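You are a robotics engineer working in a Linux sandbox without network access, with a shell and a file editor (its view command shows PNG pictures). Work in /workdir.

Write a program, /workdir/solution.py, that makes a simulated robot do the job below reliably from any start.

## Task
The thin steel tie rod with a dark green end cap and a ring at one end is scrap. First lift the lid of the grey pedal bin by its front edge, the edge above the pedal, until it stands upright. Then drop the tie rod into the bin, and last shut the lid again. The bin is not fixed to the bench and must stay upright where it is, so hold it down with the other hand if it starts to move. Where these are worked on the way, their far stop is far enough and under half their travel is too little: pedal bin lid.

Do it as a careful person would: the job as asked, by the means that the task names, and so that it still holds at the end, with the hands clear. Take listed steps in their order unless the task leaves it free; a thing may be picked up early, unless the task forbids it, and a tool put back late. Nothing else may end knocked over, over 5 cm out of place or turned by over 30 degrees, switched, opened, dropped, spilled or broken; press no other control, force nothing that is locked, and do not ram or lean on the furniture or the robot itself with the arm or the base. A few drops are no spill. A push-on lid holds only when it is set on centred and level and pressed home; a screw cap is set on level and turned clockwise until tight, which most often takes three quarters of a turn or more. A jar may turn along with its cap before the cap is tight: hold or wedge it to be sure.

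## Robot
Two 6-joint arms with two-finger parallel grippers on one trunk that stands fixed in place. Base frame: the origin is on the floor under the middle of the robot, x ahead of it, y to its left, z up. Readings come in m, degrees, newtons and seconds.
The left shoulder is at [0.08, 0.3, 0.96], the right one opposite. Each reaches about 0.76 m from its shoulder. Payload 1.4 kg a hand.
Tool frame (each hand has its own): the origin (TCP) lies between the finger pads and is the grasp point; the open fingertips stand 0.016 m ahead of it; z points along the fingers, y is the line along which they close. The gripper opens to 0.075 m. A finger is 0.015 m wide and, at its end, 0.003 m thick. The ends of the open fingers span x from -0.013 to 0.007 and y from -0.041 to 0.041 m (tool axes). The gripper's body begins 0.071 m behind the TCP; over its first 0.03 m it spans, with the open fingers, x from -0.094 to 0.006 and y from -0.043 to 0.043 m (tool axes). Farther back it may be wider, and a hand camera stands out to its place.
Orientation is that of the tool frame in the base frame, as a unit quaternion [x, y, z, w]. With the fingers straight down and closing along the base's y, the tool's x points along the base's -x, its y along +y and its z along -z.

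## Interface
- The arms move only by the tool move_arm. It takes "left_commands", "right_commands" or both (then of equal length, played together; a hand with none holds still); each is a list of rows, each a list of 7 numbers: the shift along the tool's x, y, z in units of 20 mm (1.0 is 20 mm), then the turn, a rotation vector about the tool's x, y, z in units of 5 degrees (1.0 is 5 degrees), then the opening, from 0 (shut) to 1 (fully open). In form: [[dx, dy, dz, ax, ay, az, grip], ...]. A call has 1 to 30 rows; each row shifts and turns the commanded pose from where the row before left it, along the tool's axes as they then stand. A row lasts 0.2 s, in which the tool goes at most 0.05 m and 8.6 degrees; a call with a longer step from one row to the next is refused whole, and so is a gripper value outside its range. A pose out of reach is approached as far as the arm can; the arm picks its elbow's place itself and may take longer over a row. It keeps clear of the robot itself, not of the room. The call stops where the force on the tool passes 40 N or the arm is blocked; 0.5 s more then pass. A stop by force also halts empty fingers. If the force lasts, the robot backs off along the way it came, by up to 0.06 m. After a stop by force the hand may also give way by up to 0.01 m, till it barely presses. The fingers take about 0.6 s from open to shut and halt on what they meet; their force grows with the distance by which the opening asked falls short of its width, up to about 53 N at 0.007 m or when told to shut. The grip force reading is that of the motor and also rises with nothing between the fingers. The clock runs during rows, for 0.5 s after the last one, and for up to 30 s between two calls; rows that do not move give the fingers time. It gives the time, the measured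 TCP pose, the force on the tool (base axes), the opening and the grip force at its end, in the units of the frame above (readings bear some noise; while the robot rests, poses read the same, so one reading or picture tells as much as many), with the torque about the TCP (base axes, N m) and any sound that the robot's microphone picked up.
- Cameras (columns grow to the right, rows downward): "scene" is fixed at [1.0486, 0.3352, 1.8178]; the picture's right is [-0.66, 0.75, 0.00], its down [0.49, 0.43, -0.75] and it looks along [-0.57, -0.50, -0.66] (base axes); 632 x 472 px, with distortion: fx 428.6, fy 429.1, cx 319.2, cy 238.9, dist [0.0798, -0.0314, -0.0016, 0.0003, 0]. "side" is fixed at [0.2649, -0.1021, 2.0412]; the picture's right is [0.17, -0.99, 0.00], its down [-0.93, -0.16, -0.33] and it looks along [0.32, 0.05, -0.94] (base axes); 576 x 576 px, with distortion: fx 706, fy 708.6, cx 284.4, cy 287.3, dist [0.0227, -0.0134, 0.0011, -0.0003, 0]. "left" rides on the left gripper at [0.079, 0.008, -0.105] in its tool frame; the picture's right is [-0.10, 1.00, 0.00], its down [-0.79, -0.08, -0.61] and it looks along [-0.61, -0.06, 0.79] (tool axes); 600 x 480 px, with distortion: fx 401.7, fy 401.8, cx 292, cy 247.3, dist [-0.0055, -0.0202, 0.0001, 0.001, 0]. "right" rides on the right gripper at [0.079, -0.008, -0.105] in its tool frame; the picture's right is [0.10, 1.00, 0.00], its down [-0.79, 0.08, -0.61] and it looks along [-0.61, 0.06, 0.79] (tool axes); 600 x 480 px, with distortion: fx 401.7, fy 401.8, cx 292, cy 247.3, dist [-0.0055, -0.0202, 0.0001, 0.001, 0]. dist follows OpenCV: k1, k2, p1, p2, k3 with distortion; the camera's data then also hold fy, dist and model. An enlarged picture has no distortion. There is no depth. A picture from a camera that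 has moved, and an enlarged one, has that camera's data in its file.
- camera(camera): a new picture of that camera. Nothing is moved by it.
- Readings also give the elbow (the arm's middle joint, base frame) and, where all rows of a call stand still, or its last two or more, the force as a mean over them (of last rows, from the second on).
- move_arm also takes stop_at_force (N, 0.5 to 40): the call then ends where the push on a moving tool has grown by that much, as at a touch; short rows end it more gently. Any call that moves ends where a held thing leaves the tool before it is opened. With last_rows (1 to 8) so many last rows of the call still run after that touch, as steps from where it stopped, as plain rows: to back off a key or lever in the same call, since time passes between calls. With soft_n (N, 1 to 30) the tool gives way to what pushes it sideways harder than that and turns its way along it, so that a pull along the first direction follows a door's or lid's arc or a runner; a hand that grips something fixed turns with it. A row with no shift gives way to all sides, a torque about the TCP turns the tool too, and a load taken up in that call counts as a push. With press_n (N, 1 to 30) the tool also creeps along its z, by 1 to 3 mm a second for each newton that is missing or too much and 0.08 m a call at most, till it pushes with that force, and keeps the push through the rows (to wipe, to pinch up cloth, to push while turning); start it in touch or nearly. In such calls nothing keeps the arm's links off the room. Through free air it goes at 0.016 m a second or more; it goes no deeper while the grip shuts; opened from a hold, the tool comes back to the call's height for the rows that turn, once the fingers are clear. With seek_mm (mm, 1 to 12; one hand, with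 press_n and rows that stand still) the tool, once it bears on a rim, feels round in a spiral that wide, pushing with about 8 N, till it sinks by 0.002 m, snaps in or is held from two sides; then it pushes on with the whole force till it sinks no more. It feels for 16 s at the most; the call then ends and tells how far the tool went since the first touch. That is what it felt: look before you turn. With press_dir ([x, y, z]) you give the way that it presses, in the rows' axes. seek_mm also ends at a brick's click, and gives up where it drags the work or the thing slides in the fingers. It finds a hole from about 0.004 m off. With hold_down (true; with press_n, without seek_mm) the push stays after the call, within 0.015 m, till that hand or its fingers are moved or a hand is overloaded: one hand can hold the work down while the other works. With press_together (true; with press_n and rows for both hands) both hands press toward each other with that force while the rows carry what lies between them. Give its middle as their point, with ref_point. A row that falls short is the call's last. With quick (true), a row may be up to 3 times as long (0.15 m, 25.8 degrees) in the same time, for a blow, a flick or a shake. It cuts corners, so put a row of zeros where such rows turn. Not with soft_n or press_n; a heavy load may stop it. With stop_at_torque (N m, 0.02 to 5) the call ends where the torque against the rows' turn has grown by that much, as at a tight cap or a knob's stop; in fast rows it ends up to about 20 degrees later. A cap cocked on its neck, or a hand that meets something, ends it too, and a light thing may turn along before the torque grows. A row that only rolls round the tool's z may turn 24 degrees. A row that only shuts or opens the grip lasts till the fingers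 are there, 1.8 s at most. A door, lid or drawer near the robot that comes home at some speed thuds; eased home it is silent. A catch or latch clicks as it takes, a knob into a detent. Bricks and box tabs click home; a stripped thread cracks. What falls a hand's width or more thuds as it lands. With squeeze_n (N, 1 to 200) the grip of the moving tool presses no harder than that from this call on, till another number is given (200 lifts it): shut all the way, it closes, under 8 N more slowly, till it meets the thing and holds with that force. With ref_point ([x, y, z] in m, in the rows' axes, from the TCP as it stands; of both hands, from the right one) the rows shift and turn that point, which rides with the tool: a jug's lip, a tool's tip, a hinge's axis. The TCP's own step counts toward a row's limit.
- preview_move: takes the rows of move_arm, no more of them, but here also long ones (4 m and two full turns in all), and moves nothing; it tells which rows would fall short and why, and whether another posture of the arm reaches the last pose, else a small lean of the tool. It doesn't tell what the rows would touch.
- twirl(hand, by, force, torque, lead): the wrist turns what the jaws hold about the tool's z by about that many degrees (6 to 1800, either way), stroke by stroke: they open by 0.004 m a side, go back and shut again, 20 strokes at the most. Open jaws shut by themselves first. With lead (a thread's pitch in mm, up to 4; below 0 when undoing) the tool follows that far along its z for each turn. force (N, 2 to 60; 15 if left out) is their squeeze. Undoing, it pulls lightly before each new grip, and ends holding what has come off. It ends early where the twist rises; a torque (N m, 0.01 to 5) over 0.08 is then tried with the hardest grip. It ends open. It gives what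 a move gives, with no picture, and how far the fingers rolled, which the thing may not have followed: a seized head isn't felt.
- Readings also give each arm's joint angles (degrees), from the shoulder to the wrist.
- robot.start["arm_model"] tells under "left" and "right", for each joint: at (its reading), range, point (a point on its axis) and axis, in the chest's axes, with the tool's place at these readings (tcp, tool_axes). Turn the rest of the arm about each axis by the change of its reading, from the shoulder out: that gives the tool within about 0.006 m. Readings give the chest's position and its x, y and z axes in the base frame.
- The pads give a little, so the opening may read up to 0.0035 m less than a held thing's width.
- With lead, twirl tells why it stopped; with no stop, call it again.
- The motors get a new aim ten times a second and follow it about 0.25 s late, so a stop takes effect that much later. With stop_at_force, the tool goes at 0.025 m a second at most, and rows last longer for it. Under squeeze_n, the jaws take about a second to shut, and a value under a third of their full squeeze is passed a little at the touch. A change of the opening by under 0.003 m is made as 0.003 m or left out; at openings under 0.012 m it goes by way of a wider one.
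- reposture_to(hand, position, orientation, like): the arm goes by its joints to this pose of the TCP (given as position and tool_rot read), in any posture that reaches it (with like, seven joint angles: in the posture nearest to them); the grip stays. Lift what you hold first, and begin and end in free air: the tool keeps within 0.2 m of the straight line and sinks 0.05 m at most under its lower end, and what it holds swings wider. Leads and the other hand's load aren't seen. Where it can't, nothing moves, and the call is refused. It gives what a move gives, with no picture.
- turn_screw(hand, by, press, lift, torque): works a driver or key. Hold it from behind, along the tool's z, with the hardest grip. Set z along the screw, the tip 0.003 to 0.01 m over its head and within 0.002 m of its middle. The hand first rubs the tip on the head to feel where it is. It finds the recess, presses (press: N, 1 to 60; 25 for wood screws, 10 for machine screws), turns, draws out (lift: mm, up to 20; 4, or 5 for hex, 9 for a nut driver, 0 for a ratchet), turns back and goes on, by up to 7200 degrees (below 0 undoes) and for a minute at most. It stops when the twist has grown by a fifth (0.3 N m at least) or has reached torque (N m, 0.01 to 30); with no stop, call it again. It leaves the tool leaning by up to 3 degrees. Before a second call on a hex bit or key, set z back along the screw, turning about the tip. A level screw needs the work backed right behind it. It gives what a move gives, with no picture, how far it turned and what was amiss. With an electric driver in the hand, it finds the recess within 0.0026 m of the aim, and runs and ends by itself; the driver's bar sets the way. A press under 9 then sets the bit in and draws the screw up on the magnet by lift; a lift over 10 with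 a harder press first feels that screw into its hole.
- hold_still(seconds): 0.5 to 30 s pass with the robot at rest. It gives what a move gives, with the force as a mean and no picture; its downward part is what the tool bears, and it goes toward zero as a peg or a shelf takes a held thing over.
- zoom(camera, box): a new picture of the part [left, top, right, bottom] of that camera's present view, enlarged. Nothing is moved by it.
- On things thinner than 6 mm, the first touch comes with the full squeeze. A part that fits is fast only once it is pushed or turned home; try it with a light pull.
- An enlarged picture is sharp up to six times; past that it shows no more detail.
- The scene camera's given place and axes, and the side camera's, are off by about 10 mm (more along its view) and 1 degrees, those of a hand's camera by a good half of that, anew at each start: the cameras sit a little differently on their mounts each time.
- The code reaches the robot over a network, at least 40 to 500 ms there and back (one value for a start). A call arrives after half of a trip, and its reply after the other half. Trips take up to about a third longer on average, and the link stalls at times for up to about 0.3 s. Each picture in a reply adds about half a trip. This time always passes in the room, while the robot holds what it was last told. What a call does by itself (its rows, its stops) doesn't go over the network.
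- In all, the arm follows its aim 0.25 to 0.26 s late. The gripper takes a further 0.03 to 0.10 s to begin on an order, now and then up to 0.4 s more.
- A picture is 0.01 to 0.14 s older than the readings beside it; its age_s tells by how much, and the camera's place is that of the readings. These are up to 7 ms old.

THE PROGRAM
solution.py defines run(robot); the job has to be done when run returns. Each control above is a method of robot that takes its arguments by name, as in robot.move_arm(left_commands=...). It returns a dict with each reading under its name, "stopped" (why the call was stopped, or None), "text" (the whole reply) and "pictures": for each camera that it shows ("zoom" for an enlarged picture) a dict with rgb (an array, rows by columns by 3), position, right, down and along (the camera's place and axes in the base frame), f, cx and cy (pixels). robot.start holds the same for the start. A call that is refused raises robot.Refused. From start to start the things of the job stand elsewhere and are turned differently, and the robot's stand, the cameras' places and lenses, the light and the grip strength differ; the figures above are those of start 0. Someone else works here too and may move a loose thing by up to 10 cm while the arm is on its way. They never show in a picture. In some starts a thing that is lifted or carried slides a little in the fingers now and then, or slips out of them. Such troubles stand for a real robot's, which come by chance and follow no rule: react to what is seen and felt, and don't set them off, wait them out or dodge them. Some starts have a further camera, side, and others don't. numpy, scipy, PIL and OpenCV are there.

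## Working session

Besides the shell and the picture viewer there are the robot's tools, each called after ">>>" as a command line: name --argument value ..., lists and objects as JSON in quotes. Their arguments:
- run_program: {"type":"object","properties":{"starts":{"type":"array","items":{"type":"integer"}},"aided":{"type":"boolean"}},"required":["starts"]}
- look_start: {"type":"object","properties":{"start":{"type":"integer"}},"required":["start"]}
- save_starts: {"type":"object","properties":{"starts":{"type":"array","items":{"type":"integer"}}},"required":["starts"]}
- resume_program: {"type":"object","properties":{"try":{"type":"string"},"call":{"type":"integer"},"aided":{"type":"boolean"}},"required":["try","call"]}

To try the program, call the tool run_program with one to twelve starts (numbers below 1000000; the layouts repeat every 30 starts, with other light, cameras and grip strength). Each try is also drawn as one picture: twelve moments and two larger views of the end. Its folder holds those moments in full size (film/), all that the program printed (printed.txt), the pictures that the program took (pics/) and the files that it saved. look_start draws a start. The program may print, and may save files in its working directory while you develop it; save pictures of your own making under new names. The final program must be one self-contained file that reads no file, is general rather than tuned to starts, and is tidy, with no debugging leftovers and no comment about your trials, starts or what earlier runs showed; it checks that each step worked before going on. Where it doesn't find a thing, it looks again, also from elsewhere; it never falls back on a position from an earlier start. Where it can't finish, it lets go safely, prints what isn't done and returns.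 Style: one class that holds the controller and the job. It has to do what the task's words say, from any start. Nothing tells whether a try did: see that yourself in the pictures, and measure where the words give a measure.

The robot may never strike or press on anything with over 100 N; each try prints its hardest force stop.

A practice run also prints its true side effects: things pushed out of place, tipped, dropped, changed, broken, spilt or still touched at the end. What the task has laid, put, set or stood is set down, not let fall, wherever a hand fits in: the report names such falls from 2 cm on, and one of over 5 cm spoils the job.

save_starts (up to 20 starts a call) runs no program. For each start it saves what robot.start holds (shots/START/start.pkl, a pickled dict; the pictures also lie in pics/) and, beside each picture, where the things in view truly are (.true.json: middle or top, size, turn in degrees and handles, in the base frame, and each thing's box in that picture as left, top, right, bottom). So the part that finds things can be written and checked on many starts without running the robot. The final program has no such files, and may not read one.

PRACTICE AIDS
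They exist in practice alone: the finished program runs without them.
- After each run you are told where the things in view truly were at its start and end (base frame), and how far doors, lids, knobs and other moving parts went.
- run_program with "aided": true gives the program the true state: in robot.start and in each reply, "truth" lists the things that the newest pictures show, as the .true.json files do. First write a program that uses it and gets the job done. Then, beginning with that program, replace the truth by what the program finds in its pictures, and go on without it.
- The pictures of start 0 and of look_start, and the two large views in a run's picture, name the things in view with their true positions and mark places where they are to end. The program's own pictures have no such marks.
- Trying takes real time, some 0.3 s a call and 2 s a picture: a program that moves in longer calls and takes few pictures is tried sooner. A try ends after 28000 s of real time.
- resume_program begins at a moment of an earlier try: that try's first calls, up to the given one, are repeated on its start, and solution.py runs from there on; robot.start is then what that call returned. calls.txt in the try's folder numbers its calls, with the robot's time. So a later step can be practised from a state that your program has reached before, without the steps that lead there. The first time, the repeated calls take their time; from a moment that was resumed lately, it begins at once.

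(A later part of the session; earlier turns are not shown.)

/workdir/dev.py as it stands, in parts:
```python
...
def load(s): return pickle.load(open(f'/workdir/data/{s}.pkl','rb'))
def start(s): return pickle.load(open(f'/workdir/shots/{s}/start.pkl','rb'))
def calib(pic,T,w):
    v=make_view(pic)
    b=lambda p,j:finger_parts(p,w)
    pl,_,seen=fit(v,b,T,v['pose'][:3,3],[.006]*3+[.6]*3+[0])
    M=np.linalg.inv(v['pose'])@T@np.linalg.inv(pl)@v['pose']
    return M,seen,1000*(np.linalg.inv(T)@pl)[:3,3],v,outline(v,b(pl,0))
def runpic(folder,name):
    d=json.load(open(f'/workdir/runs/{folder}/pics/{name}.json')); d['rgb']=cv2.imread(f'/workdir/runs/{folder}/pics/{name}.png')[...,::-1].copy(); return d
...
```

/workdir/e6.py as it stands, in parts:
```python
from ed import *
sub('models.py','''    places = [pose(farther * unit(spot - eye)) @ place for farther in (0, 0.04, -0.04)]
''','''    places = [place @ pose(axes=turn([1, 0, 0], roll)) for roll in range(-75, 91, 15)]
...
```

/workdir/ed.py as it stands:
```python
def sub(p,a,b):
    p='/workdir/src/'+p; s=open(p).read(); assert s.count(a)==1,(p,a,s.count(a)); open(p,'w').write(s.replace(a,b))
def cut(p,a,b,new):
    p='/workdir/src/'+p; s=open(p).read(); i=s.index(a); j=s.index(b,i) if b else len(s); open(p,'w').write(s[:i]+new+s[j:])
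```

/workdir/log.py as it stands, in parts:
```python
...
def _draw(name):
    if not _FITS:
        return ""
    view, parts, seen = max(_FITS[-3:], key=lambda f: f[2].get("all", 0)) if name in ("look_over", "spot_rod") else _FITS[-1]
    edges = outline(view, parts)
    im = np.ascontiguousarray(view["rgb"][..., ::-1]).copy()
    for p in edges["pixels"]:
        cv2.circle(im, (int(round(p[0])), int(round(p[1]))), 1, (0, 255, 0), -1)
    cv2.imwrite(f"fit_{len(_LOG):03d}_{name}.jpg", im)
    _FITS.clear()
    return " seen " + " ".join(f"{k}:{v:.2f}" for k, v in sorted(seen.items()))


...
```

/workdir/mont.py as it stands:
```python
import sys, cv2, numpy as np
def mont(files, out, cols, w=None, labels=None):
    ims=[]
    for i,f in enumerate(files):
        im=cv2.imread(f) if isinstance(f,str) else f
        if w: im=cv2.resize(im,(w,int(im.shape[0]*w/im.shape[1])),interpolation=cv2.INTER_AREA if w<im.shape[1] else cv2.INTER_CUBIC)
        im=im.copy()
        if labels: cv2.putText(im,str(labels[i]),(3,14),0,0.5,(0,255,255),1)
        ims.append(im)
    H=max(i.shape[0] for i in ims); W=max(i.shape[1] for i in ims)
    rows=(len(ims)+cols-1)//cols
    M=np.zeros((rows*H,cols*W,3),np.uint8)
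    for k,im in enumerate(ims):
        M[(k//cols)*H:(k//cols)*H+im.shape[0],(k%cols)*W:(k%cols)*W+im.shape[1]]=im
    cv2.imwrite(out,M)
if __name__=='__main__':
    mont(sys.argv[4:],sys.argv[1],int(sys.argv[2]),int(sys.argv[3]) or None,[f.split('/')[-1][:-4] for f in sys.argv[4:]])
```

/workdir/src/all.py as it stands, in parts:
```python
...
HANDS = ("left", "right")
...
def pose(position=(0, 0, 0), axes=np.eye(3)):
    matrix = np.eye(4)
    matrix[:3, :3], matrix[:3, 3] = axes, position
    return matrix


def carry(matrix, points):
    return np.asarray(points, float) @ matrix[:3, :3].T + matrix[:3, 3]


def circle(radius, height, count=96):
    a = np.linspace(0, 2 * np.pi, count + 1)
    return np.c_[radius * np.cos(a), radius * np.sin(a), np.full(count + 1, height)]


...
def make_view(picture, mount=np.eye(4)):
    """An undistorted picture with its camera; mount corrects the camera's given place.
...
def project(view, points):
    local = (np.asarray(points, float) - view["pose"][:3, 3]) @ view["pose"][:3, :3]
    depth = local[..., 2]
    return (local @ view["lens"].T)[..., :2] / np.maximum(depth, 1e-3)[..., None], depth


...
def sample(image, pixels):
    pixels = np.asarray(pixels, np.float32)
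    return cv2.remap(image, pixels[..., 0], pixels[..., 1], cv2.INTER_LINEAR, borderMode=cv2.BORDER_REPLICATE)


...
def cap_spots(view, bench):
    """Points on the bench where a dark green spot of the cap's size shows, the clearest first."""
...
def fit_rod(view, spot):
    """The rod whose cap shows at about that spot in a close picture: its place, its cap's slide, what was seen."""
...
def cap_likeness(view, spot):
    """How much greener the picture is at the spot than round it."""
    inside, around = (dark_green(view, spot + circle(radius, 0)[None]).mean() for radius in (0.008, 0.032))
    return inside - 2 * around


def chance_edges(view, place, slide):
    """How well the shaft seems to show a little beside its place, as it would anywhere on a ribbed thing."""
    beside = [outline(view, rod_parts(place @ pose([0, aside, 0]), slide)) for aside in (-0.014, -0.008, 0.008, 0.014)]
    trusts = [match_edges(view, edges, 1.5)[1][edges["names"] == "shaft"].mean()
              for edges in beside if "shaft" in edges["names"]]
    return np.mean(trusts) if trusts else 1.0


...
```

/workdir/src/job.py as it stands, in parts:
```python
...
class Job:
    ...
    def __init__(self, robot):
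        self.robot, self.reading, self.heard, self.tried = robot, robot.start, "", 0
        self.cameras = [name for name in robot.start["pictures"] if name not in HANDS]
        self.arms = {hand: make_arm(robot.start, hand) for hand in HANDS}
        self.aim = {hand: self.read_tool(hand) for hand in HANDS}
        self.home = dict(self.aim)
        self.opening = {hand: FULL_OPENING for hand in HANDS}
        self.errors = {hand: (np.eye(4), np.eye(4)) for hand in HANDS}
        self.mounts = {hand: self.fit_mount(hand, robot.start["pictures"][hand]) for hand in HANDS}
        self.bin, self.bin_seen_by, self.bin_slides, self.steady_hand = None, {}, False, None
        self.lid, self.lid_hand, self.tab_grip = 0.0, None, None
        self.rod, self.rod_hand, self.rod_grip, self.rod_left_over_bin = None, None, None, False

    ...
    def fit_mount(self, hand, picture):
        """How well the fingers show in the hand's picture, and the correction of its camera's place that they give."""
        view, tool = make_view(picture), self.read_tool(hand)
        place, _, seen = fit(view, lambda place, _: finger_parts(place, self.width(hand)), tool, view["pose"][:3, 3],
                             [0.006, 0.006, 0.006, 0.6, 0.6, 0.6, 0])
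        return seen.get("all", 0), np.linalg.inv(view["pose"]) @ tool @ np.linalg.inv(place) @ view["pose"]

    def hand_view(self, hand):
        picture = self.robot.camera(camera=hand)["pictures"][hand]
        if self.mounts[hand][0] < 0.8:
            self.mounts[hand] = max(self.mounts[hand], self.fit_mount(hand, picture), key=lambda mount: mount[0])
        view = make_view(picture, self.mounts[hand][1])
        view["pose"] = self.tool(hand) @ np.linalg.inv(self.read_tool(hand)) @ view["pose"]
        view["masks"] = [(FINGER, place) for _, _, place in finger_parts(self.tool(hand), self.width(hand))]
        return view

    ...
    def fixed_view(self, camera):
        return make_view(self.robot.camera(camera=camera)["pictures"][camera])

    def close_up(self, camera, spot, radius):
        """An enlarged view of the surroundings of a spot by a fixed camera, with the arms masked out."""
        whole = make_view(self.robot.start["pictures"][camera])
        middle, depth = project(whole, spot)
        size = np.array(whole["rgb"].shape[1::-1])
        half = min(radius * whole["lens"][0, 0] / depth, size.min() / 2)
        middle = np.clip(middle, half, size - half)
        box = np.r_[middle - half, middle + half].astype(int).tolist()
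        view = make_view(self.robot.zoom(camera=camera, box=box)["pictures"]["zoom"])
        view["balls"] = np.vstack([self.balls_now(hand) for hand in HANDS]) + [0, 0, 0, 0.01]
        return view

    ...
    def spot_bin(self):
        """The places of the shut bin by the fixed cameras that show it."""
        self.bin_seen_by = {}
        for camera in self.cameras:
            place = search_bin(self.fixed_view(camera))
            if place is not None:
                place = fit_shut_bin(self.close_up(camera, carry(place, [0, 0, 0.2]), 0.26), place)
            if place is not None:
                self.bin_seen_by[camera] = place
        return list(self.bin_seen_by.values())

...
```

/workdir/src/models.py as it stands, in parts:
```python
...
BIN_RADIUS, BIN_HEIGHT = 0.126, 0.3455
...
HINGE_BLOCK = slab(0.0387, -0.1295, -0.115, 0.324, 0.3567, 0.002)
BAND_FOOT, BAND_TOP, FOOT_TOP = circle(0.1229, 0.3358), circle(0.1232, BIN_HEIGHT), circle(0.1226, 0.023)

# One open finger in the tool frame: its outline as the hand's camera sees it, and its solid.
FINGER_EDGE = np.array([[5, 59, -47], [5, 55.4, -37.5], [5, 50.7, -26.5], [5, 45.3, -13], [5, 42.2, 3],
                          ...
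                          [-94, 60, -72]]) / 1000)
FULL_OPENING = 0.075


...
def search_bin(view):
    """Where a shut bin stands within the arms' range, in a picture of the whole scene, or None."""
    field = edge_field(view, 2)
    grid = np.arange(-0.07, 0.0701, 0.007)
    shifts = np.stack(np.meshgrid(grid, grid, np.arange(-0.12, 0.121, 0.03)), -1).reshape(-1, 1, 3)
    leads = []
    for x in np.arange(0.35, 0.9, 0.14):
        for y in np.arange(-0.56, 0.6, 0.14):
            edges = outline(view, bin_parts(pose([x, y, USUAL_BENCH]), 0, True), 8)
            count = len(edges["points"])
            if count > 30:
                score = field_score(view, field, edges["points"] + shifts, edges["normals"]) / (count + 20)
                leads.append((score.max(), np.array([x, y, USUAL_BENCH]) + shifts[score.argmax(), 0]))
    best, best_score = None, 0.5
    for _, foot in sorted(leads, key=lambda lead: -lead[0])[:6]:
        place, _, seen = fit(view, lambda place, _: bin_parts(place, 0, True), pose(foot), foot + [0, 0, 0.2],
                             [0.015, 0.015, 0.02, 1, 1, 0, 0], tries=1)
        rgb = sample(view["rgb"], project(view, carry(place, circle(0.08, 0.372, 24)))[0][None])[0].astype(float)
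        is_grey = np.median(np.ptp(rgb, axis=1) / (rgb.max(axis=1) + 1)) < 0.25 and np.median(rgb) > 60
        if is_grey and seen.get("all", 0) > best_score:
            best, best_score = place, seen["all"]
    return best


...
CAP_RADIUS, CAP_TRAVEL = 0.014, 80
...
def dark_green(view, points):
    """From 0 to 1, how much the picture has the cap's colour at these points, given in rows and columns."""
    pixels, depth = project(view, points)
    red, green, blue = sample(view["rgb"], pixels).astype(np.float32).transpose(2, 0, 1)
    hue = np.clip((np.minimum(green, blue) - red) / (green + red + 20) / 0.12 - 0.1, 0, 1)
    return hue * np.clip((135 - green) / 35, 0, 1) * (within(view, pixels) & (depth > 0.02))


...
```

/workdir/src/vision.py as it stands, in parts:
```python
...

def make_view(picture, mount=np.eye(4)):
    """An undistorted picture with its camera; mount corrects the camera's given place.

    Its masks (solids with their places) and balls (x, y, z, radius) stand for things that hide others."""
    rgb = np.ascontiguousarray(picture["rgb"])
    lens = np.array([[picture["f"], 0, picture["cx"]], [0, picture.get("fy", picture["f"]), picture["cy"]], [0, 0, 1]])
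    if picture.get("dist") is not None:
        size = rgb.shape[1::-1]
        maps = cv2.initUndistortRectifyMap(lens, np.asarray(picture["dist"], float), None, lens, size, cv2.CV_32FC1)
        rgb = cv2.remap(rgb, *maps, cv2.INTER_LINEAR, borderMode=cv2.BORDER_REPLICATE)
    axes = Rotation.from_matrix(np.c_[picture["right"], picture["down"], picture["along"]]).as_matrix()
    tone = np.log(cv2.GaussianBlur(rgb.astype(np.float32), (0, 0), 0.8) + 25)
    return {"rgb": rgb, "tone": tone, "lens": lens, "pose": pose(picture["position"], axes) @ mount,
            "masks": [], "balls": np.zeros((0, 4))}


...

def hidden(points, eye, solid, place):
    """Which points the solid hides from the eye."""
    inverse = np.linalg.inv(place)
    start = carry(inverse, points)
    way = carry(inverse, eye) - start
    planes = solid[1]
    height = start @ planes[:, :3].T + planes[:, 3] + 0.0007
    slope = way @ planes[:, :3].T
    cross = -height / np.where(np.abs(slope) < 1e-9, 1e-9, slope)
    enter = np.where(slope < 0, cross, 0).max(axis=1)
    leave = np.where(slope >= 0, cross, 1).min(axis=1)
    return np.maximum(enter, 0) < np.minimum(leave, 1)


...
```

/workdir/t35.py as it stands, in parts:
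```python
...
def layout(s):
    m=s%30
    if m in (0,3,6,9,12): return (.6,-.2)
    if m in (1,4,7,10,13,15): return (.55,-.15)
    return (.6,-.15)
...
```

```bash
cd /workdir && python3 summ.py 018; for s in 94 103 91; do echo == $s; grep -E "spot_rod|look_over|plan_rod_grip|sight_bin|choose" runs/018_start$s/log.txt | cut -c1-300 | sed -n 4,14p; done
```

```text
100 | cams1 | tab 82/85/77 84/85/78 77/60/74 75/-/- | w050 029 | lid 0.22 42.1 59.1 75.3 None 77.2 60.3 45.2 0.21 0.21 | minall 78 | Fmax 11 | rod 73/84/60 78/83/77 | dz 1 F5 q62 | 
103 | cams1 | tab 88/86/86 85/84/76 80/66/72 66/-/- 68/-/- 69/-/- 68/-/- 66/-/- 70/-/- | w051 749 749 749 749 749 749 | lid 0.13 42.6 58.8 75.3 92.1 75.9 59.6 45.1 0.17 0.17 | minall 81 | Fmax 9 | rod 74/92/58 65/83/79 80/83/78 66/83/76 -/-/- 77/83/77 64/62/80 | ERR12
105 | cams1 | tab 80/81/79 82/81/71 74/43/90 75/-/- 74/-/- | w049 027 | lid 0.11 41.6 57.9 75.2 92.9 76.5 60.0 44.9 0.17 0.12 | minall 81 | Fmax 9 | rod 67/29/80 76/83/74 73/81/70 | dz 3 F6 q62 | 
118 | cams1 | tab 89/87/84 87/88/82 78/61/63 76/-/- | w050 027 | lid 0.26 42.1 58.3 74.3 92.5 75.7 59.5 44.8 0.37 0.28 | minall 79 | Fmax 5 | rod 77/88/75 77/84/72 | dz 4 F5 q60 | 
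90 | cams1 | tab 83/76/74 88/86/83 80/63/77 70/-/- | w050 026 | lid 0.03 42.8 59.2 76.1 92.6 76.2 59.4 45.0 0.08 0.04 | minall 76 | Fmax 11 | rod 75/76/80 73/79/72 | dz 0 F6 q62 | 
91 | cams1 | tab 84/68/86 86/86/78 82/61/90 73/-/- | w049 026 | lid -0.0 43.8 59.7 76.2 93.5 77.4 61.4 46.6 0.16 0.00 | minall 82 | Fmax 10 | rod 75/88/78 77/83/78 | dz 0 F5 q68 | 
92 | cams1 | tab 83/79/71 84/83/75 78/63/68 62/-/- | w051 026 | lid 0.19 42.1 57.6 73.8 91.3 74.9 59.5 None 0.12 0.20 | minall 78 | Fmax 10 | rod 84/91/92 74/74/74 | dz -2 F5 q62 | 
93 | cams1 | tab 86/85/80 87/85/83 72/33/94 71/-/- | w048 028 | lid 0.19 41.8 58.1 74.9 91.6 75.9 59.9 44.7 0.12 0.18 | minall 77 | Fmax 7 | rod 83/83/93 72/81/68 | dz -0 F7 q67 | 
94 | cams1 | tab 90/90/84 87/88/81 80/68/64 72/-/- 73/-/- 64/-/- 75/-/- 71/-/- 69/-/- | w050 750 750 750 750 750 750 | lid 0.17 42.7 59.8 75.8 93.1 77.5 61.0 45.4 0.33 0.31 | minall 74 | Fmax 8 | rod 75/83/67 65/85/82 64/86/78 65/82/78 63/81/75 63/87/73 -/-/- | ERR12
96 | cams1 | tab 86/72/87 88/89/85 79/70/55 65/-/- | w049 029 | lid 0.07 42.1 60.1 76.4 93.3 77.5 61.9 45.5 0.17 0.03 | minall 76 | Fmax 12 | rod 77/85/63 74/74/76 | dz 4 F5 q44 | 
97 | cams1 | tab 91/88/86 86/85/80 81/61/96 54/-/- 58/-/- | w051 027 | lid 0.34 42.6 59.3 75.9 93.2 76.6 59.8 44.5 0.38 0.35 | minall 75 | Fmax 7 | rod 31/-/40 72/74/71 74/82/73 | dz 0 F5 q68 | 
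99 | cams1 | tab 89/88/88 87/86/81 81/60/85 64/-/- 74/-/- | w049 028 | lid 0.06 41.8 57.8 74.7 92.5 76.4 59.8 44.6 0.15 0.09 | minall 81 | Fmax 10 | rod -/-/- 71/68/77 74/82/69 | dz -6 F5 q62 | 
== 94
  45.9   spot_rod() -> P[0.507, 0.0843, 0.7559]h0.6 cpu 1.3 seen all:0.75 cap:0.83 eye:0.71 ring:0.82 shaft:0.67
  45.9     plan_rod_grip(left,P[0.507, 0.0843, 0.7559]h0.6) -> P[0.0445, 0.0, 0.0014]h0.0 cpu 0.2 | tool [0.397 0.298 0.885] F [-0.9 -0.1  0.5] w 0.0750 err [0. 0. 0.] [0. 0. 0.] q [ 0 27 93 60 90  0]
  45.9   choose_rod_hand(P[0.507, 0.0843, 0.7559]h0.6) -> left cpu 0.5
  50.4       sight_bin(left,[0.4126,0.1318,0.8958],0.012,3,[body,foot,pedal]) -> True cpu 0.4 | tool [0.424 0.127 0.889] F [ 4.  -1.5 -0.3] w 0.0750 err [11.4 -5.1 -7.1] [-1.8 -0.4 -1.6] q [ 25  20 100  41  90  -1] seen all:0.72 body:0.76 foot:0.75 pedal:0.62 skirt:0.72 bin P[0.5634, -0.1565, 0.7419
  50.4     look_over(left,[0.507,0.08431,0.7559]) -> None cpu 1.2 | tool [0.424 0.127 0.889] F [ 4.  -1.5 -0.3] w 0.0750 err [11.4 -5.1 -7.1] [-1.8 -0.4 -1.6] q [ 25  20 100  41  90  -1] seen all:0.65 cap:0.85 eye:0.52 ring:0.33 shaft:0.82
  54.0   spot_rod() -> P[0.507, 0.0843, 0.7559]h0.6 cpu 1.2 seen all:0.71 cap:0.83 eye:0.64 ring:0.62 shaft:0.70
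  54.0     plan_rod_grip(left,P[0.507, 0.0843, 0.7559]h0.6) -> P[0.0445, 0.0, 0.0014]h0.0 cpu 0.2 | tool [0.392 0.298 0.888] F [ 0.8 -0.7 -0.4] w 0.0750 err [0. 0. 0.] [0. 0. 0.] q [ 0 25 95 60 90  0]
  54.0   choose_rod_hand(P[0.507, 0.0843, 0.7559]h0.6) -> left cpu 0.6
  58.1       sight_bin(left,[0.4204,0.1348,0.9064],0.012,3,[body,foot,pedal]) -> True cpu 0.4 | tool [0.431 0.131 0.9  ] F [ 2.  -0.9 -1.3] w 0.0750 err [10.4 -4.  -6.2] [-1.9 -0.3 -1.9] q [24 21 96 43 89 -2] seen all:0.73 body:0.77 foot:0.75 pedal:0.67 skirt:0.73 bin P[0.5634, -0.1565, 0.7419]h-0.2
  58.1     look_over(left,[0.507,0.08433,0.7559]) -> None cpu 1.3 | tool [0.431 0.131 0.9  ] F [ 2.  -0.9 -1.3] w 0.0750 err [10.4 -4.  -6.2] [-1.9 -0.3 -1.9] q [24 21 96 43 89 -2] seen all:0.64 cap:0.86 eye:0.49 ring:0.38 shaft:0.78
  61.7   spot_rod() -> P[0.507, 0.0843, 0.7559]h0.6 cpu 1.2 seen all:0.75 cap:0.84 eye:0.68 ring:0.83 shaft:0.67
== 103
  46.0   spot_rod() -> P[0.4995, 0.0907, 0.7611]h-0.6 cpu 0.9 seen all:0.74 cap:0.92 eye:0.69 ring:0.77 shaft:0.58
  46.0     plan_rod_grip(left,P[0.4995, 0.0907, 0.7611]h-0.6) -> P[0.0445, 0.0, 0.0014]h0.0 cpu 0.1 | tool [0.398 0.298 0.885] F [-0.3  0.5 -0.5] w 0.0749 err [0. 0. 0.] [0. 0. 0.] q [ 0 27 93 60 90  0]
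  46.0   choose_rod_hand(P[0.4995, 0.0907, 0.7611]h-0.6) -> left cpu 0.4
  51.0       sight_bin(left,[0.4073,0.1395,0.9009],0.012,3,[body,foot,pedal]) -> True cpu 0.3 | tool [0.411 0.14  0.895] F [ 2.7 -1.   0.6] w 0.0749 err [ 4.1  0.  -5.6] [ 0.5  2.3 -1.4] q [ 25  18 101  41  89  -1] seen all:0.66 body:0.65 foot:0.62 pedal:0.71 skirt:0.67 bin P[0.5536, -0.1525, 0.7471
  51.0     look_over(left,[0.4995,0.09066,0.7611]) -> None cpu 0.9 | tool [0.411 0.14  0.895] F [ 2.7 -1.   0.6] w 0.0749 err [ 4.1  0.  -5.6] [ 0.5  2.3 -1.4] q [ 25  18 101  41  89  -1] seen all:0.65 cap:0.83 eye:0.50 ring:0.43 shaft:0.79
  54.6   spot_rod() -> P[0.4995, 0.0907, 0.7611]h-0.6 cpu 0.9 seen all:0.75 cap:0.92 eye:0.70 ring:0.79 shaft:0.59
  54.6     plan_rod_grip(left,P[0.4995, 0.0907, 0.7611]h-0.6) -> P[0.0445, 0.0, 0.0014]h0.0 cpu 0.1 | tool [0.398 0.3   0.887] F [-4.1 -0.3 -0.4] w 0.0749 err [0. 0. 0.] [0. 0. 0.] q [ 0 26 93 60 90 -1]
  54.6   choose_rod_hand(P[0.4995, 0.0907, 0.7611]h-0.6) -> left cpu 0.4
  58.5       sight_bin(left,[0.4126,0.1419,0.9119],0.012,3,[body,foot,pedal]) -> True cpu 0.3 | tool [0.416 0.141 0.906] F [ 2.6 -1.   0.6] w 0.0749 err [ 3.8 -1.2 -5.6] [ 0.3  2.3 -1.6] q [24 18 99 44 89 -2] seen all:0.68 body:0.71 foot:0.65 pedal:0.69 skirt:0.65 bin P[0.5536, -0.1525, 0.7471]h0.6 
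  58.5     look_over(left,[0.4995,0.09068,0.7611]) -> None cpu 1.1 | tool [0.416 0.141 0.906] F [ 2.6 -1.   0.6] w 0.0749 err [ 3.8 -1.2 -5.6] [ 0.3  2.3 -1.6] q [24 18 99 44 89 -2] seen all:0.80 cap:0.83 eye:0.70 ring:0.87 shaft:0.78
  62.2   spot_rod() -> P[0.4995, 0.0906, 0.7611]h-0.5 cpu 1.1 seen all:0.73 cap:0.90 eye:0.68 ring:0.74 shaft:0.60
== 91
  45.3   spot_rod() -> P[0.4971, 0.092, 0.7698]h0.1 cpu 1.2 seen all:0.75 cap:0.88 eye:0.64 ring:0.64 shaft:0.78
  45.3     plan_rod_grip(left,P[0.4971, 0.092, 0.7698]h0.1) -> P[0.0445, 0.0, 0.0014]h0.0 cpu 0.2 | tool [0.399 0.297 0.885] F [-1.1  0.3 -0.9] w 0.0749 err [0. 0. 0.] [0. 0. 0.] q [ 0 27 93 60 90  0]
  45.3   choose_rod_hand(P[0.4971, 0.092, 0.7698]h0.1) -> left cpu 0.5
  50.2       sight_bin(left,[0.4012,0.1385,0.9099],0.012,3,[body,foot,pedal]) -> True cpu 0.4 | tool [0.402 0.143 0.909] F [ 2.6 -1.1  0. ] w 0.0749 err [ 1.2  4.7 -1.2] [-0.6  3.1 -1.6] q [ 25  16 102  43  89  -1] seen all:0.73 body:0.80 foot:0.66 pedal:0.74 skirt:0.69 bin P[0.5476, -0.1491, 0.7558
  50.2     look_over(left,[0.4971,0.09202,0.7698]) -> P[0.4956, 0.0927, 0.7698]h-0.2 cpu 1.3 | tool [0.402 0.143 0.909] F [ 2.6 -1.1  0. ] w 0.0749 err [ 1.2  4.7 -1.2] [-0.6  3.1 -1.6] q [ 25  16 102  43  89  -1] seen all:0.77 cap:0.83 eye:0.56 ring:0.87 shaft:0.78
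  50.2     plan_rod_grip(left,P[0.4956, 0.0927, 0.7698]h-0.2) -> P[0.0445, 0.0, 0.0014]h0.0 cpu 0.2 | tool [0.402 0.143 0.909] F [ 2.6 -1.1  0. ] w 0.0749 err [ 1.2  4.7 -1.2] [-0.6  3.1 -1.6] q [ 25  16 102  43  89  -1]
  90.1   spot_rod() -> None cpu 1.3 seen all:0.35 cap:0.40 eye:0.60 ring:0.12 shaft:0.32
```

```bash
cd /workdir && ls runs/018_start94/*look* runs/018_start103/*look* && python3 mont.py /workdir/m1.jpg 2 640 $(ls runs/018_start94/*look* | head -2) $(ls runs/018_start103/*look* | head -2); for s in 97 99 105; do echo == $s; grep -E "spot_rod|look_over" runs/018_start$s/log.txt | cut -c1-70,150-300; done
```

```text
runs/018_start103/fit_035_look_over.jpg
runs/018_start103/fit_045_look_over.jpg
runs/018_start103/fit_055_look_over.jpg
runs/018_start103/fit_075_look_over.jpg
runs/018_start103/fit_085_look_over.jpg
runs/018_start94/fit_035_look_over.jpg
runs/018_start94/fit_045_look_over.jpg
runs/018_start94/fit_055_look_over.jpg
runs/018_start94/fit_065_look_over.jpg
runs/018_start94/fit_075_look_over.jpg
== 97
  45.9   spot_rod() -> None cpu 0.9 seen all:0.31 eye:0.32 ring:0.15 s
  50.1     look_over(left,[0.5575,0.1118,0.7606]) -> P[0.5206, 0.071,  [0. 0. 0.] [0. 0. 0.] q [21 27 90 45 90  0] seen all:0.72 cap:0.74 eye:0.79 ring:0.64 shaft:0.71
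  53.5     look_over(left,[0.5206,0.07103,0.7606]) -> P[0.502, 0.0846,r [  5.8   1.5 -13.4] [-0.1  3.8  0.8] q [26 24 94 43 90 -1] seen all:0.74 cap:0.82 eye:0.59 ring:0.80 shaft:0.73
  93.8   spot_rod() -> None cpu 1.9 seen all:0.35 cap:0.42 eye:0.21 ri
== 99
  46.3   spot_rod() -> None cpu 0.2
  51.2     look_over(left,[0.5859,0.07409,0.7793]) -> P[0.5372, 0.0446rr [ 4.6 -6.1 15.9] [ 2.2 -3.6  0.4] q [23 35 71 54 89 -1] seen all:0.71 cap:0.68 eye:0.62 ring:0.77 shaft:0.77
  55.0     look_over(left,[0.5372,0.04463,0.7793]) -> P[0.5372, 0.0466rr [-3.8 -6.5 17.8] [ 0.4 -5.4 -0.1] q [28 31 82 51 92 -1] seen all:0.74 cap:0.82 eye:0.58 ring:0.83 shaft:0.69
  91.4   spot_rod() -> None cpu 0.9 seen all:0.25 eye:0.14 ring:0.35
== 105
  42.1   spot_rod() -> None cpu 1.0 seen all:0.67 cap:0.29 eye:0.88 ri
  46.1     look_over(left,[0.5464,0.1185,0.7647]) -> P[0.4952, 0.0892,r [ 0.8 -2.6  0.6] [-0.2  0.1  2.9] q [20 24 93 44 90 -1] seen all:0.76 cap:0.83 eye:0.60 ring:0.81 shaft:0.74
  48.8     look_over(left,[0.4952,0.08923,0.7647]) -> P[0.496, 0.0897, [ 2.3 -1.5  1.5] [-0.2  0.1  3.1] q [ 24  16 103  41  89   0] seen all:0.73 cap:0.81 eye:0.54 ring:0.84 shaft:0.70
  84.7   spot_rod() -> None cpu 1.2 seen all:0.66 cap:0.28 eye:0.80 ri
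```

View /workdir/m1.jpg

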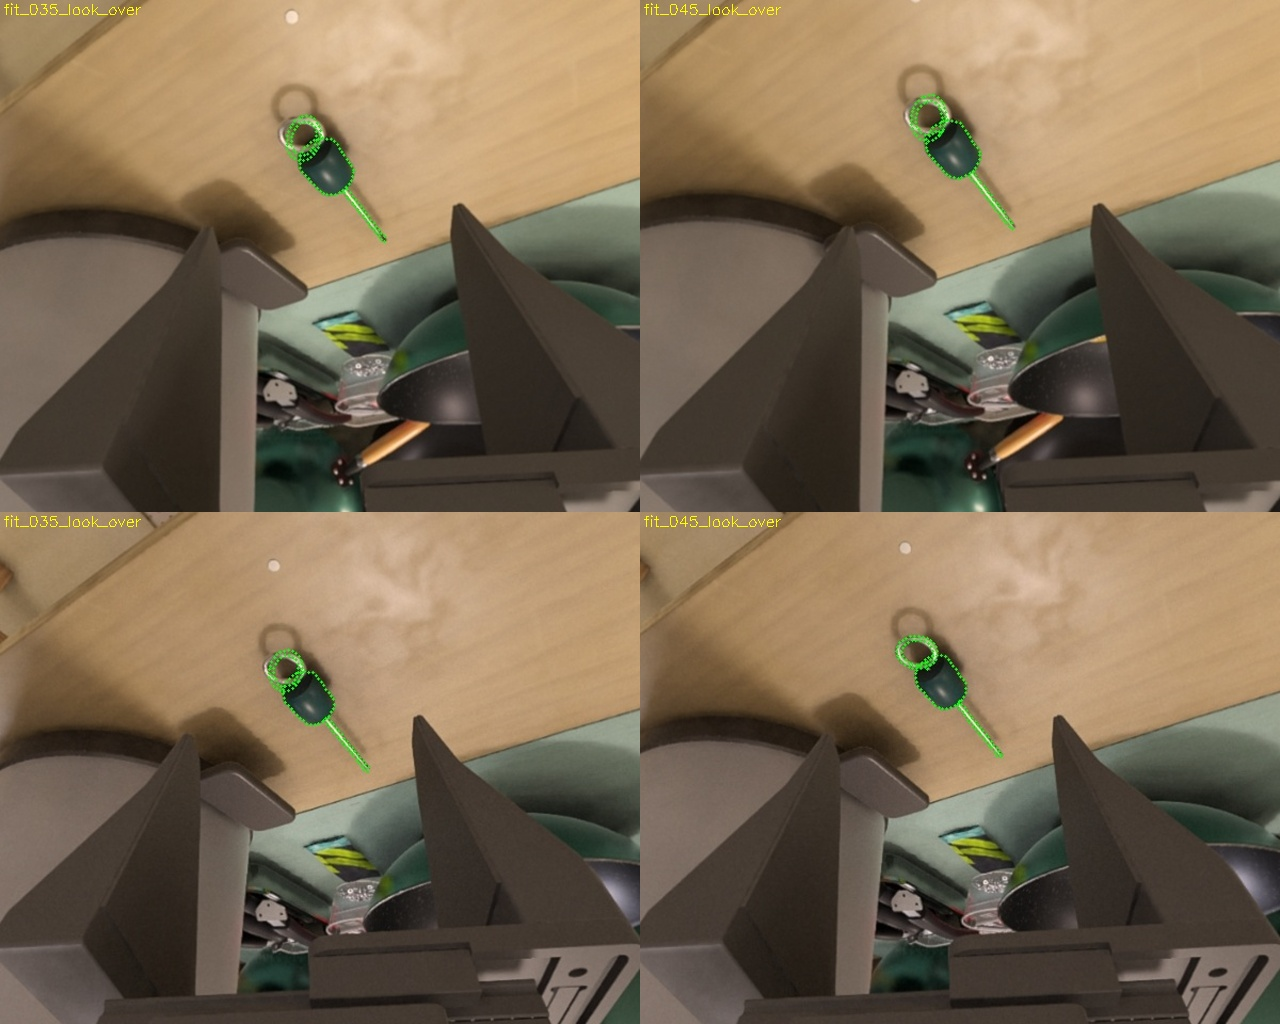

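```bash
cd /workdir && cat > t39.py <<'E'
from dev import *
import os
for f in ('018_start94','018_start103','018_start91','018_start105'):
    for n in sorted(x[:-4] for x in os.listdir(f'runs/{f}/pics') if x.endswith('left.png'))[1:]:
        v=make_view(runpic(f,n))
        sp=cap_spots(v,.75); near=np.array([.495,.093,.764])
        if not len(sp): print(f,n,'no spots'); continue
        s=sp[np.argmin(np.linalg.norm(sp-near,axis=1))]
        if np.linalg.norm(s-near)>.05: print(f,n,'no spot near'); continue
        pl,sl,seen=fit_rod(v,s)
        px=project(v,pl[:3,3]+circle(.008,0)[None])[0]; rgb=sample(v['rgb'],px)[0]
        out=sample(v['rgb'],project(v,pl[:3,3]+circle(.032,0)[None])[0])[0]
        print(f,n,'col %.2f %.2f'%(cap_likeness(v,s),cap_likeness(v,pl[:3,3])),'shaft %.2f chance %.2f'%(seen['shaft'],chance_edges(v,pl,sl)),np.median(rgb,0),np.median(out,0))
E
python3 t39.py
```

```text
018_start94 034_left col 0.54 0.40 shaft 0.76 chance 0.08 [44. 62. 56.] [168. 139. 102.]
018_start94 035_left col 0.52 0.40 shaft 0.77 chance 0.08 [49. 69. 62.] [181. 150. 111.]
018_start94 041_left col 0.52 0.41 shaft 0.77 chance 0.09 [52. 73. 66.] [187. 154. 115.]
018_start94 042_left col 0.52 0.42 shaft 0.78 chance 0.08 [49. 69. 62.] [181. 149. 111.]
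018_start94 048_left col 0.42 0.35 shaft 0.78 chance 0.09 [53. 73. 65.] [193. 160. 120.]
018_start94 049_left col 0.43 0.36 shaft 0.78 chance 0.10 [49. 68. 60.] [181. 150. 112.]
018_start94 055_left col 0.56 0.38 shaft 0.74 chance 0.11 [43. 60. 54.] [162. 134.  98.]
018_start94 056_left col 0.54 0.37 shaft 0.75 chance 0.11 [46. 65. 58.] [172. 142. 104.]
018_start94 062_left col 0.58 0.41 shaft 0.80 chance 0.08 [51. 70. 62.] [181. 150. 113.]
018_start94 063_left col 0.57 0.41 shaft 0.80 chance 0.08 [46. 64. 57.] [167. 138. 104.]
018_start94 069_left col 0.46 0.32 shaft 0.79 chance 0.11 [48. 66. 58.] [177. 145. 108.]
018_start94 070_left col 0.44 0.33 shaft 0.78 chance 0.13 [47. 65. 58.] [178. 146. 109.]
018_start103 033_left col 0.47 0.45 shaft 0.80 chance 0.16 [42. 57. 52.] [162. 131.  99.]
018_start103 034_left col 0.46 0.46 shaft 0.78 chance 0.14 [44. 62. 56.] [169. 138. 104.]
018_start103 040_left col 0.54 0.48 shaft 0.81 chance 0.11 [42. 58. 53.] [160. 130.  99.]
018_start103 041_left col 0.55 0.50 shaft 0.79 chance 0.11 [44. 61. 55.] [169. 138. 105.]
018_start103 047_left col 0.46 0.47 shaft 0.76 chance 0.17 [42. 58. 54.] [165. 135. 105.]
018_start103 048_left col 0.44 0.43 shaft 0.80 chance 0.14 [44. 60. 55.] [170. 139. 108.]
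018_start103 054_left col 0.43 0.44 shaft 0.80 chance 0.15 [46. 62. 57.] [175. 143. 109.]
018_start103 055_left col 0.45 0.42 shaft 0.81 chance 0.15 [43. 60. 54.] [164. 134. 102.]
018_start103 061_left col 0.56 0.51 shaft 0.80 chance 0.09 [43. 58. 53.] [161. 132. 100.]
018_start103 062_left col 0.56 0.52 shaft 0.80 chance 0.10 [43. 61. 56.] [168. 137. 104.]
018_start103 068_left col 0.45 0.49 shaft 0.68 chance 0.17 [56. 74. 67.] [173. 141. 107.]
018_start103 069_left col 0.45 0.50 shaft 0.68 chance 0.17 [61. 77. 72.] [183. 149. 113.]
018_start91 032_left col 0.87 0.88 shaft 0.75 chance 0.18 [42. 68. 68.] [168. 153. 126.]
018_start91 033_left col 0.88 0.88 shaft 0.73 chance 0.17 [43. 67. 68.] [165. 151. 125.]
018_start91 036_left col 0.89 0.87 shaft 0.63 chance 0.04 [47. 75. 76.] [181. 169. 145.]
018_start105 032_left col 0.83 0.86 shaft 0.70 chance 0.16 [52. 81. 80.] [187. 173. 141.]
018_start105 033_left col 0.85 0.86 shaft 0.68 chance 0.15 [47. 74. 75.] [169. 156. 128.]
018_start105 036_left col 0.80 0.81 shaft 0.72 chance 0.13 [54. 84. 85.] [198. 185. 151.]
018_start105 037_left col 0.83 0.78 shaft 0.67 chance 0.13 [48. 74. 72.] [183. 170. 140.]
018_start105 039_left col 0.87 0.79 shaft 0.67 chance 0.03 [52. 85. 86.] [195. 186. 159.]
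```

```bash
cd /workdir && cat > t40.py <<'E'
from dev import *
import os
from t35 import layout
np.set_printoptions(precision=2,suppress=True,linewidth=200)
S={}
for d in glob.glob('runs/*'):
    if os.path.exists(d+'/pics/000_left.png'): S[int(d.split('start')[1])]=d+'/pics'
for d in glob.glob('shots/*'):
    S.setdefault(int(d.split('/')[1]),d+'/pics')
def pic(p,c):
    f=glob.glob(f'{p}/*{c}.png'); f=sorted(f)[0]
    d=json.load(open(f[:-4]+'.json')); d['rgb']=cv2.imread(f)[...,::-1].copy(); return d
rows={}
for s,p in sorted(S.items()):
    B=pose([*layout(s),.75]); r={}
    for c in('scene','side'):
        v=make_view(pic(p,c)); pts=carry(B,np.vstack([circle(x,.378,24) for x in(.02,.04,.06)])); px=project(v,pts)[0]
        r[c]=np.median(sample(v['rgb'],px[None])[0],0)
    for c in HANDS:
        im=pic(p,c)['rgb']; r[c]=np.median(np.vstack([im[330:400,110:170].reshape(-1,3),im[330:400,460:520].reshape(-1,3)]),0)
    rows[s]=r
pickle.dump((S,rows),open('r40.pkl','wb'))
print(len(rows))
for c in('scene','side','left','right'):
    A=np.array([r[c] for r in rows.values()])
    M=np.c_[A[:,1],A[:,0]/A[:,1],A[:,2]/A[:,1],np.ptp(A,axis=1)/(A.max(1)+1)]
    print(c,'G R/G B/G sat');print(np.percentile(M,[0,5,25,50,75,95,100],axis=0).T)
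for s in(94,103,91,105): print(s,{k:(v/v[1]).round(2).tolist() for k,v in rows[s].items()})
E
python3 t40.py
```

```text
75
scene G R/G B/G sat
[[131.   138.1  154.5  168.   187.   204.9  220.  ]
 [  0.92   0.95   0.97   0.99   1.01   1.04   1.06]
 [  0.97   1.     1.02   1.04   1.05   1.08   1.09]
 [  0.01   0.02   0.03   0.05   0.08   0.11   0.15]]
side G R/G B/G sat
[[140.   163.7  168.5  180.   191.   211.9  232.  ]
 [  0.89   0.95   0.97   0.99   1.01   1.05   1.07]
 [  0.95   0.99   1.01   1.03   1.06   1.09   1.12]
 [  0.01   0.01   0.03   0.05   0.08   0.13   0.21]]
left G R/G B/G sat
[[29.   35.7  40.   46.   51.   60.6  68.  ]
 [ 1.    1.    1.03  1.05  1.07  1.11  1.19]
 [ 0.79  0.84  0.88  0.9   0.93  0.97  1.  ]
 [ 0.02  0.04  0.1   0.13  0.17  0.21  0.31]]
right G R/G B/G sat
[[29.   34.7  39.   46.   53.5  64.   76.  ]
 [ 0.98  0.98  1.02  1.04  1.06  1.11  1.21]
 [ 0.85  0.88  0.92  0.94  0.97  1.    1.04]
 [ 0.    0.01  0.05  0.1   0.13  0.17  0.29]]
94 {'scene': [0.98, 1.0, 0.99], 'side': [1.01, 1.0, 0.99], 'left': [1.16, 1.0, 0.79], 'right': [1.1, 1.0, 0.87]}
103 {'scene': [1.03, 1.0, 1.01], 'side': [0.98, 1.0, 1.02], 'left': [1.19, 1.0, 0.81], 'right': [1.02, 1.0, 0.98]}
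91 {'scene': [0.99, 1.0, 1.01], 'side': [1.01, 1.0, 1.01], 'left': [1.02, 1.0, 0.9], 'right': [1.02, 1.0, 0.98]}
105 {'scene': [1.01, 1.0, 1.03], 'side': [1.0, 1.0, 1.01], 'left': [1.03, 1.0, 0.95], 'right': [0.98, 1.0, 1.0]}
```

```bash
cd /workdir && python3 - <<'E'
from ed import *
sub('vision.py','''def make_view(picture, mount=np.eye(4)):
    """An undistorted picture with its camera; mount corrects the camera's given place.

    Its masks (solids with their places) and balls (x, y, z, radius) stand for things that hide others."""''',
'''def make_view(picture, mount=np.eye(4), tint=1.0):
    """An undistorted picture with its camera; mount corrects the camera's given place and tint its colours.

    Its masks (solids with their places) and balls (x, y, z, radius) stand for things that hide others."""''')
sub('vision.py','''    tone = np.log(cv2.GaussianBlur(rgb.astype(np.float32), (0, 0), 0.8) + 25)
''','''    rgb = (rgb / tint).astype(np.float32)
    tone = np.log(cv2.GaussianBlur(rgb, (0, 0), 0.8) + 25)
''')
sub('vision.py','''def hidden(points, eye, solid, place):''','''def colour_at(view, points):
    return np.median(sample(view["rgb"], project(view, points)[0][None])[0], axis=0)


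def tint_at(view, points):
    """The camera's colour cast, from points on something grey."""
    colour = colour_at(view, points) + 1
    return colour / colour.mean()


def hidden(points, eye, solid, place):''')
sub('models.py','''BAND_FOOT, BAND_TOP, FOOT_TOP = circle(0.1229, 0.3358), circle(0.1232, BIN_HEIGHT), circle(0.1226, 0.023)
''','''BAND_FOOT, BAND_TOP, FOOT_TOP = circle(0.1229, 0.3358), circle(0.1232, BIN_HEIGHT), circle(0.1226, 0.023)
LID_TOP = circle(0.08, 0.372, 24)
''')
sub('models.py','''FULL_OPENING = 0.075
''','''FINGER_FACES = np.array(list(product((-20, -15, -10, -5), (-37.5, 37.5), (-40, -35, -30, -25)))) / 1000
FULL_OPENING = 0.075
''')
sub('models.py','''        rgb = sample(view["rgb"], project(view, carry(place, circle(0.08, 0.372, 24)))[0][None])[0].astype(float)
        is_grey = np.median(np.ptp(rgb, axis=1) / (rgb.max(axis=1) + 1)) < 0.25 and np.median(rgb) > 60
''','''        colour = colour_at(view, carry(place, LID_TOP))
        is_grey = colour.min() > max(0.67 * colour.max(), 50)
''')
sub('models.py','''sample(view["rgb"], pixels).astype(np.float32).transpose(2, 0, 1)''','''sample(view["rgb"], pixels).transpose(2, 0, 1)''')
sub('job.py','''        self.mounts = {hand: self.fit_mount(hand, robot.start["pictures"][hand]) for hand in HANDS}
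''','''        self.mounts = {hand: self.fit_mount(hand, pictures[hand]) for hand in HANDS}
        self.tints = {hand: tint_at(make_view(pictures[hand], self.mounts[hand][1]), carry(self.aim[hand], FINGER_FACES))
                      for hand in HANDS}
''')
sub('job.py','''        self.cameras = [name for name in robot.start["pictures"] if name not in HANDS]
''','''        pictures = robot.start["pictures"]
        self.cameras = [name for name in pictures if name not in HANDS]
''')
sub('job.py','''view = make_view(picture, self.mounts[hand][1])''','''view = make_view(picture, self.mounts[hand][1], self.tints[hand])''')
sub('job.py','''        return make_view(self.robot.camera(camera=camera)["pictures"][camera])
''','''        return make_view(self.robot.camera(camera=camera)["pictures"][camera], tint=self.tints.get(camera, 1.0))
''')
sub('job.py','''["pictures"]["zoom"])''','''["pictures"]["zoom"], tint=self.tints[camera])''')
sub('job.py','''            place = search_bin(self.fixed_view(camera))
            if place is not None:
''','''            view = self.fixed_view(camera)
            place = search_bin(view)
            if place is not None:
                self.tints[camera] = self.tints.get(camera, 1.0) * tint_at(view, carry(place, LID_TOP))
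''')
s=open('log.py').read().replace('''np.ascontiguousarray(view["rgb"][..., ::-1]).copy()''','''np.ascontiguousarray(view["rgb"][..., ::-1]).clip(0, 255).astype(np.uint8)''');open('log.py','w').write(s)
E
cat > t41.py <<'E'
from dev import *
S,_=pickle.load(open('r40.pkl','rb'))
ims=[]
for s in (0,1,20,25):
    st=start(s)
    for h in HANDS:
        T=pose(st[h+'_position'],Rotation.from_quat(st[h+'_tool_rot']).as_matrix())
        M=calib(st['pictures'][h],T,st[h+'_grip_width'])[0]
        v=make_view(st['pictures'][h],M); t=tint_at(v,carry(T,FINGER_FACES)); print(s,h,t)
        v=make_view(st['pictures'][h],M,t)
        im=v['rgb'][...,::-1].clip(0,255).astype(np.uint8).copy()
        for p in project(v,carry(T,FINGER_FACES))[0]: cv2.circle(im,(int(p[0]),int(p[1])),2,(0,255,0),-1)
        ims.append(cv2.resize(im,None,fx=.5,fy=.5))
cv2.imwrite('m1.jpg',np.vstack([np.hstack(ims[:4]),np.hstack(ims[4:])]))
E
python3 t41.py
```

```text
0 left [1.049  1.0449 0.9061]
0 right [1.0433 1.0362 0.9205]
1 left [1.1076 1.0193 0.8731]
1 right [1.0522 1.0196 0.9282]
20 left [1.1129 1.0359 0.8512]
20 right [1.101 1.011 0.888]
25 left [1.0849 1.0299 0.8852]
25 right [1.0702 1.02   0.9097]
```

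View /workdir/m1.jpg

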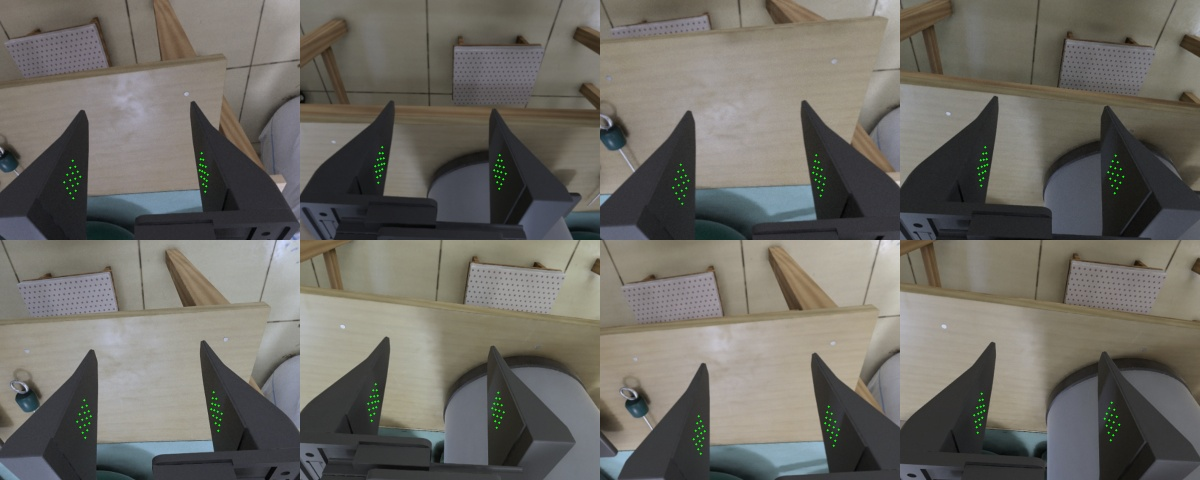

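```bash
cd /workdir && python3 - <<'E'
from ed import *
sub('models.py','''FINGER_FACES = np.array(list(product((-20, -15, -10, -5), (-37.5, 37.5), (-40, -35, -30, -25)))) / 1000''','''FINGER_BACKS = np.array(list(product([5], (-48, -45, -42, 42, 45, 48), range(-44, -27, 4)))) / 1000''')
sub('job.py','FINGER_FACES','FINGER_BACKS')
E
sed -i 's/FINGER_FACES/FINGER_BACKS/g' t41.py; python3 t41.py
cat > t42.py <<'E'
from dev import *
import os
from t35 import layout
from multiprocessing import Pool
np.set_printoptions(precision=2,suppress=True,linewidth=200)
def work(d):
    f=d.split('/')[-1]; s=int(f.split('start')[1]); B=pose([*layout(s),.75]); near=carry(B,[-0.055,0.243,CAP_RADIUS])
    names=sorted(x[:-4] for x in os.listdir(d+'/pics') if x.endswith('left.png'))
    if len(names)<2: return []
    p0=runpic(f,names[0]); v=make_view(p0)
    ax=v['pose'][:3,:3]; st=start(0); v0=make_view(st['pictures']['left']); T0=pose(st['left_position'],Rotation.from_quat(st['left_tool_rot']).as_matrix())
    T=v['pose']@np.linalg.inv(v0['pose'])@T0
    M=calib(p0,T,.075)[0]; t=tint_at(make_view(p0,M),carry(T,FINGER_BACKS)); out=[]
    for n in names[1:4]:
        p=runpic(f,n); a,b=make_view(p,M),make_view(p,M,t)
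        sp=cap_spots(b,.75)
        if not len(sp): continue
        k=np.argmin(np.linalg.norm(sp-near,axis=1))
        if np.linalg.norm(sp[k]-near)>.07: continue
        pl=fit_rod(b,sp[k])[0][:3,3]
        out.append((f,n,t,[cap_likeness(a,sp[k]),cap_likeness(a,pl),cap_likeness(b,sp[k]),cap_likeness(b,pl),k,sum(cap_likeness(b,x)>.45 for x in sp)]))
    return out
if __name__=='__main__':
    ds=sorted(sum((glob.glob(f'runs/{a}*') for a in ('018','017','013','014','011','010','008')),[]))
    R=sum(Pool(2).map(work,ds),[]); A=np.array([r[3] for r in R]); print(len(A)); print(np.percentile(A,[0,2,10,50,90,100],axis=0))
    for r in sorted(R,key=lambda r:min(r[3][2:4]))[:12]: print(r[0],r[1],r[2],np.array(r[3]))
E
time OMP_NUM_THREADS=1 OPENBLAS_NUM_THREADS=1 python3 t42.py
```

```text
0 left [1.0277 1.0092 0.9632]
0 right [0.9856 1.0195 0.995 ]
1 left [1.0897 0.9993 0.911 ]
1 right [1.0138 1.0213 0.965 ]
20 left [1.0672 1.0223 0.9105]
20 right [1.0879 1.0205 0.8916]
25 left [1.0692 1.0218 0.9091]
25 right [1.0742 1.0248 0.9009]
159
[[0.49 0.34 0.58 0.57 0.   1.  ]
 [0.5  0.42 0.67 0.65 0.   1.  ]
 [0.65 0.61 0.79 0.72 0.   1.  ]
 [0.87 0.85 0.91 0.9  0.   2.  ]
 [0.93 0.91 0.96 0.94 0.   2.  ]
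 [1.   0.99 1.   1.   1.   3.  ]]
014_start72 035_left [1.02 1.01 0.97] [0.54 0.53 0.58 0.57 1.   3.  ]
014_start42 038_left [1.06 1.01 0.93] [0.51 0.49 0.63 0.62 1.   3.  ]
013_start42 035_left [1.06 1.01 0.93] [0.56 0.61 0.69 0.64 0.   2.  ]
018_start90 036_left [1.05 1.01 0.94] [0.71 0.5  0.79 0.65 0.   1.  ]
017_start6 040_left [1.03 1.01 0.96] [0.63 0.61 0.67 0.66 0.   2.  ]
017_start52 041_left [1.07 1.03 0.9 ] [0.49 0.55 0.67 0.69 0.   2.  ]
014_start66 036_left [1.09 1.   0.91] [0.53 0.44 0.67 0.69 0.   3.  ]
018_start96 036_left [1.03 1.02 0.95] [0.66 0.68 0.68 0.68 0.   2.  ]
014_start63 035_left [1.04 1.   0.96] [0.73 0.56 0.79 0.69 0.   1.  ]
018_start118 037_left [1.02 1.01 0.97] [0.69 0.68 0.71 0.69 0.   1.  ]
017_start50 044_left [1.06 1.02 0.93] [0.55 0.61 0.69 0.71 0.   2.  ]
017_start54 040_left [1.08 1.02 0.9 ] [0.56 0.53 0.71 0.69 0.   2.  ]
real	1m14.410s
user	2m19.107s
sys	0m4.068s
```

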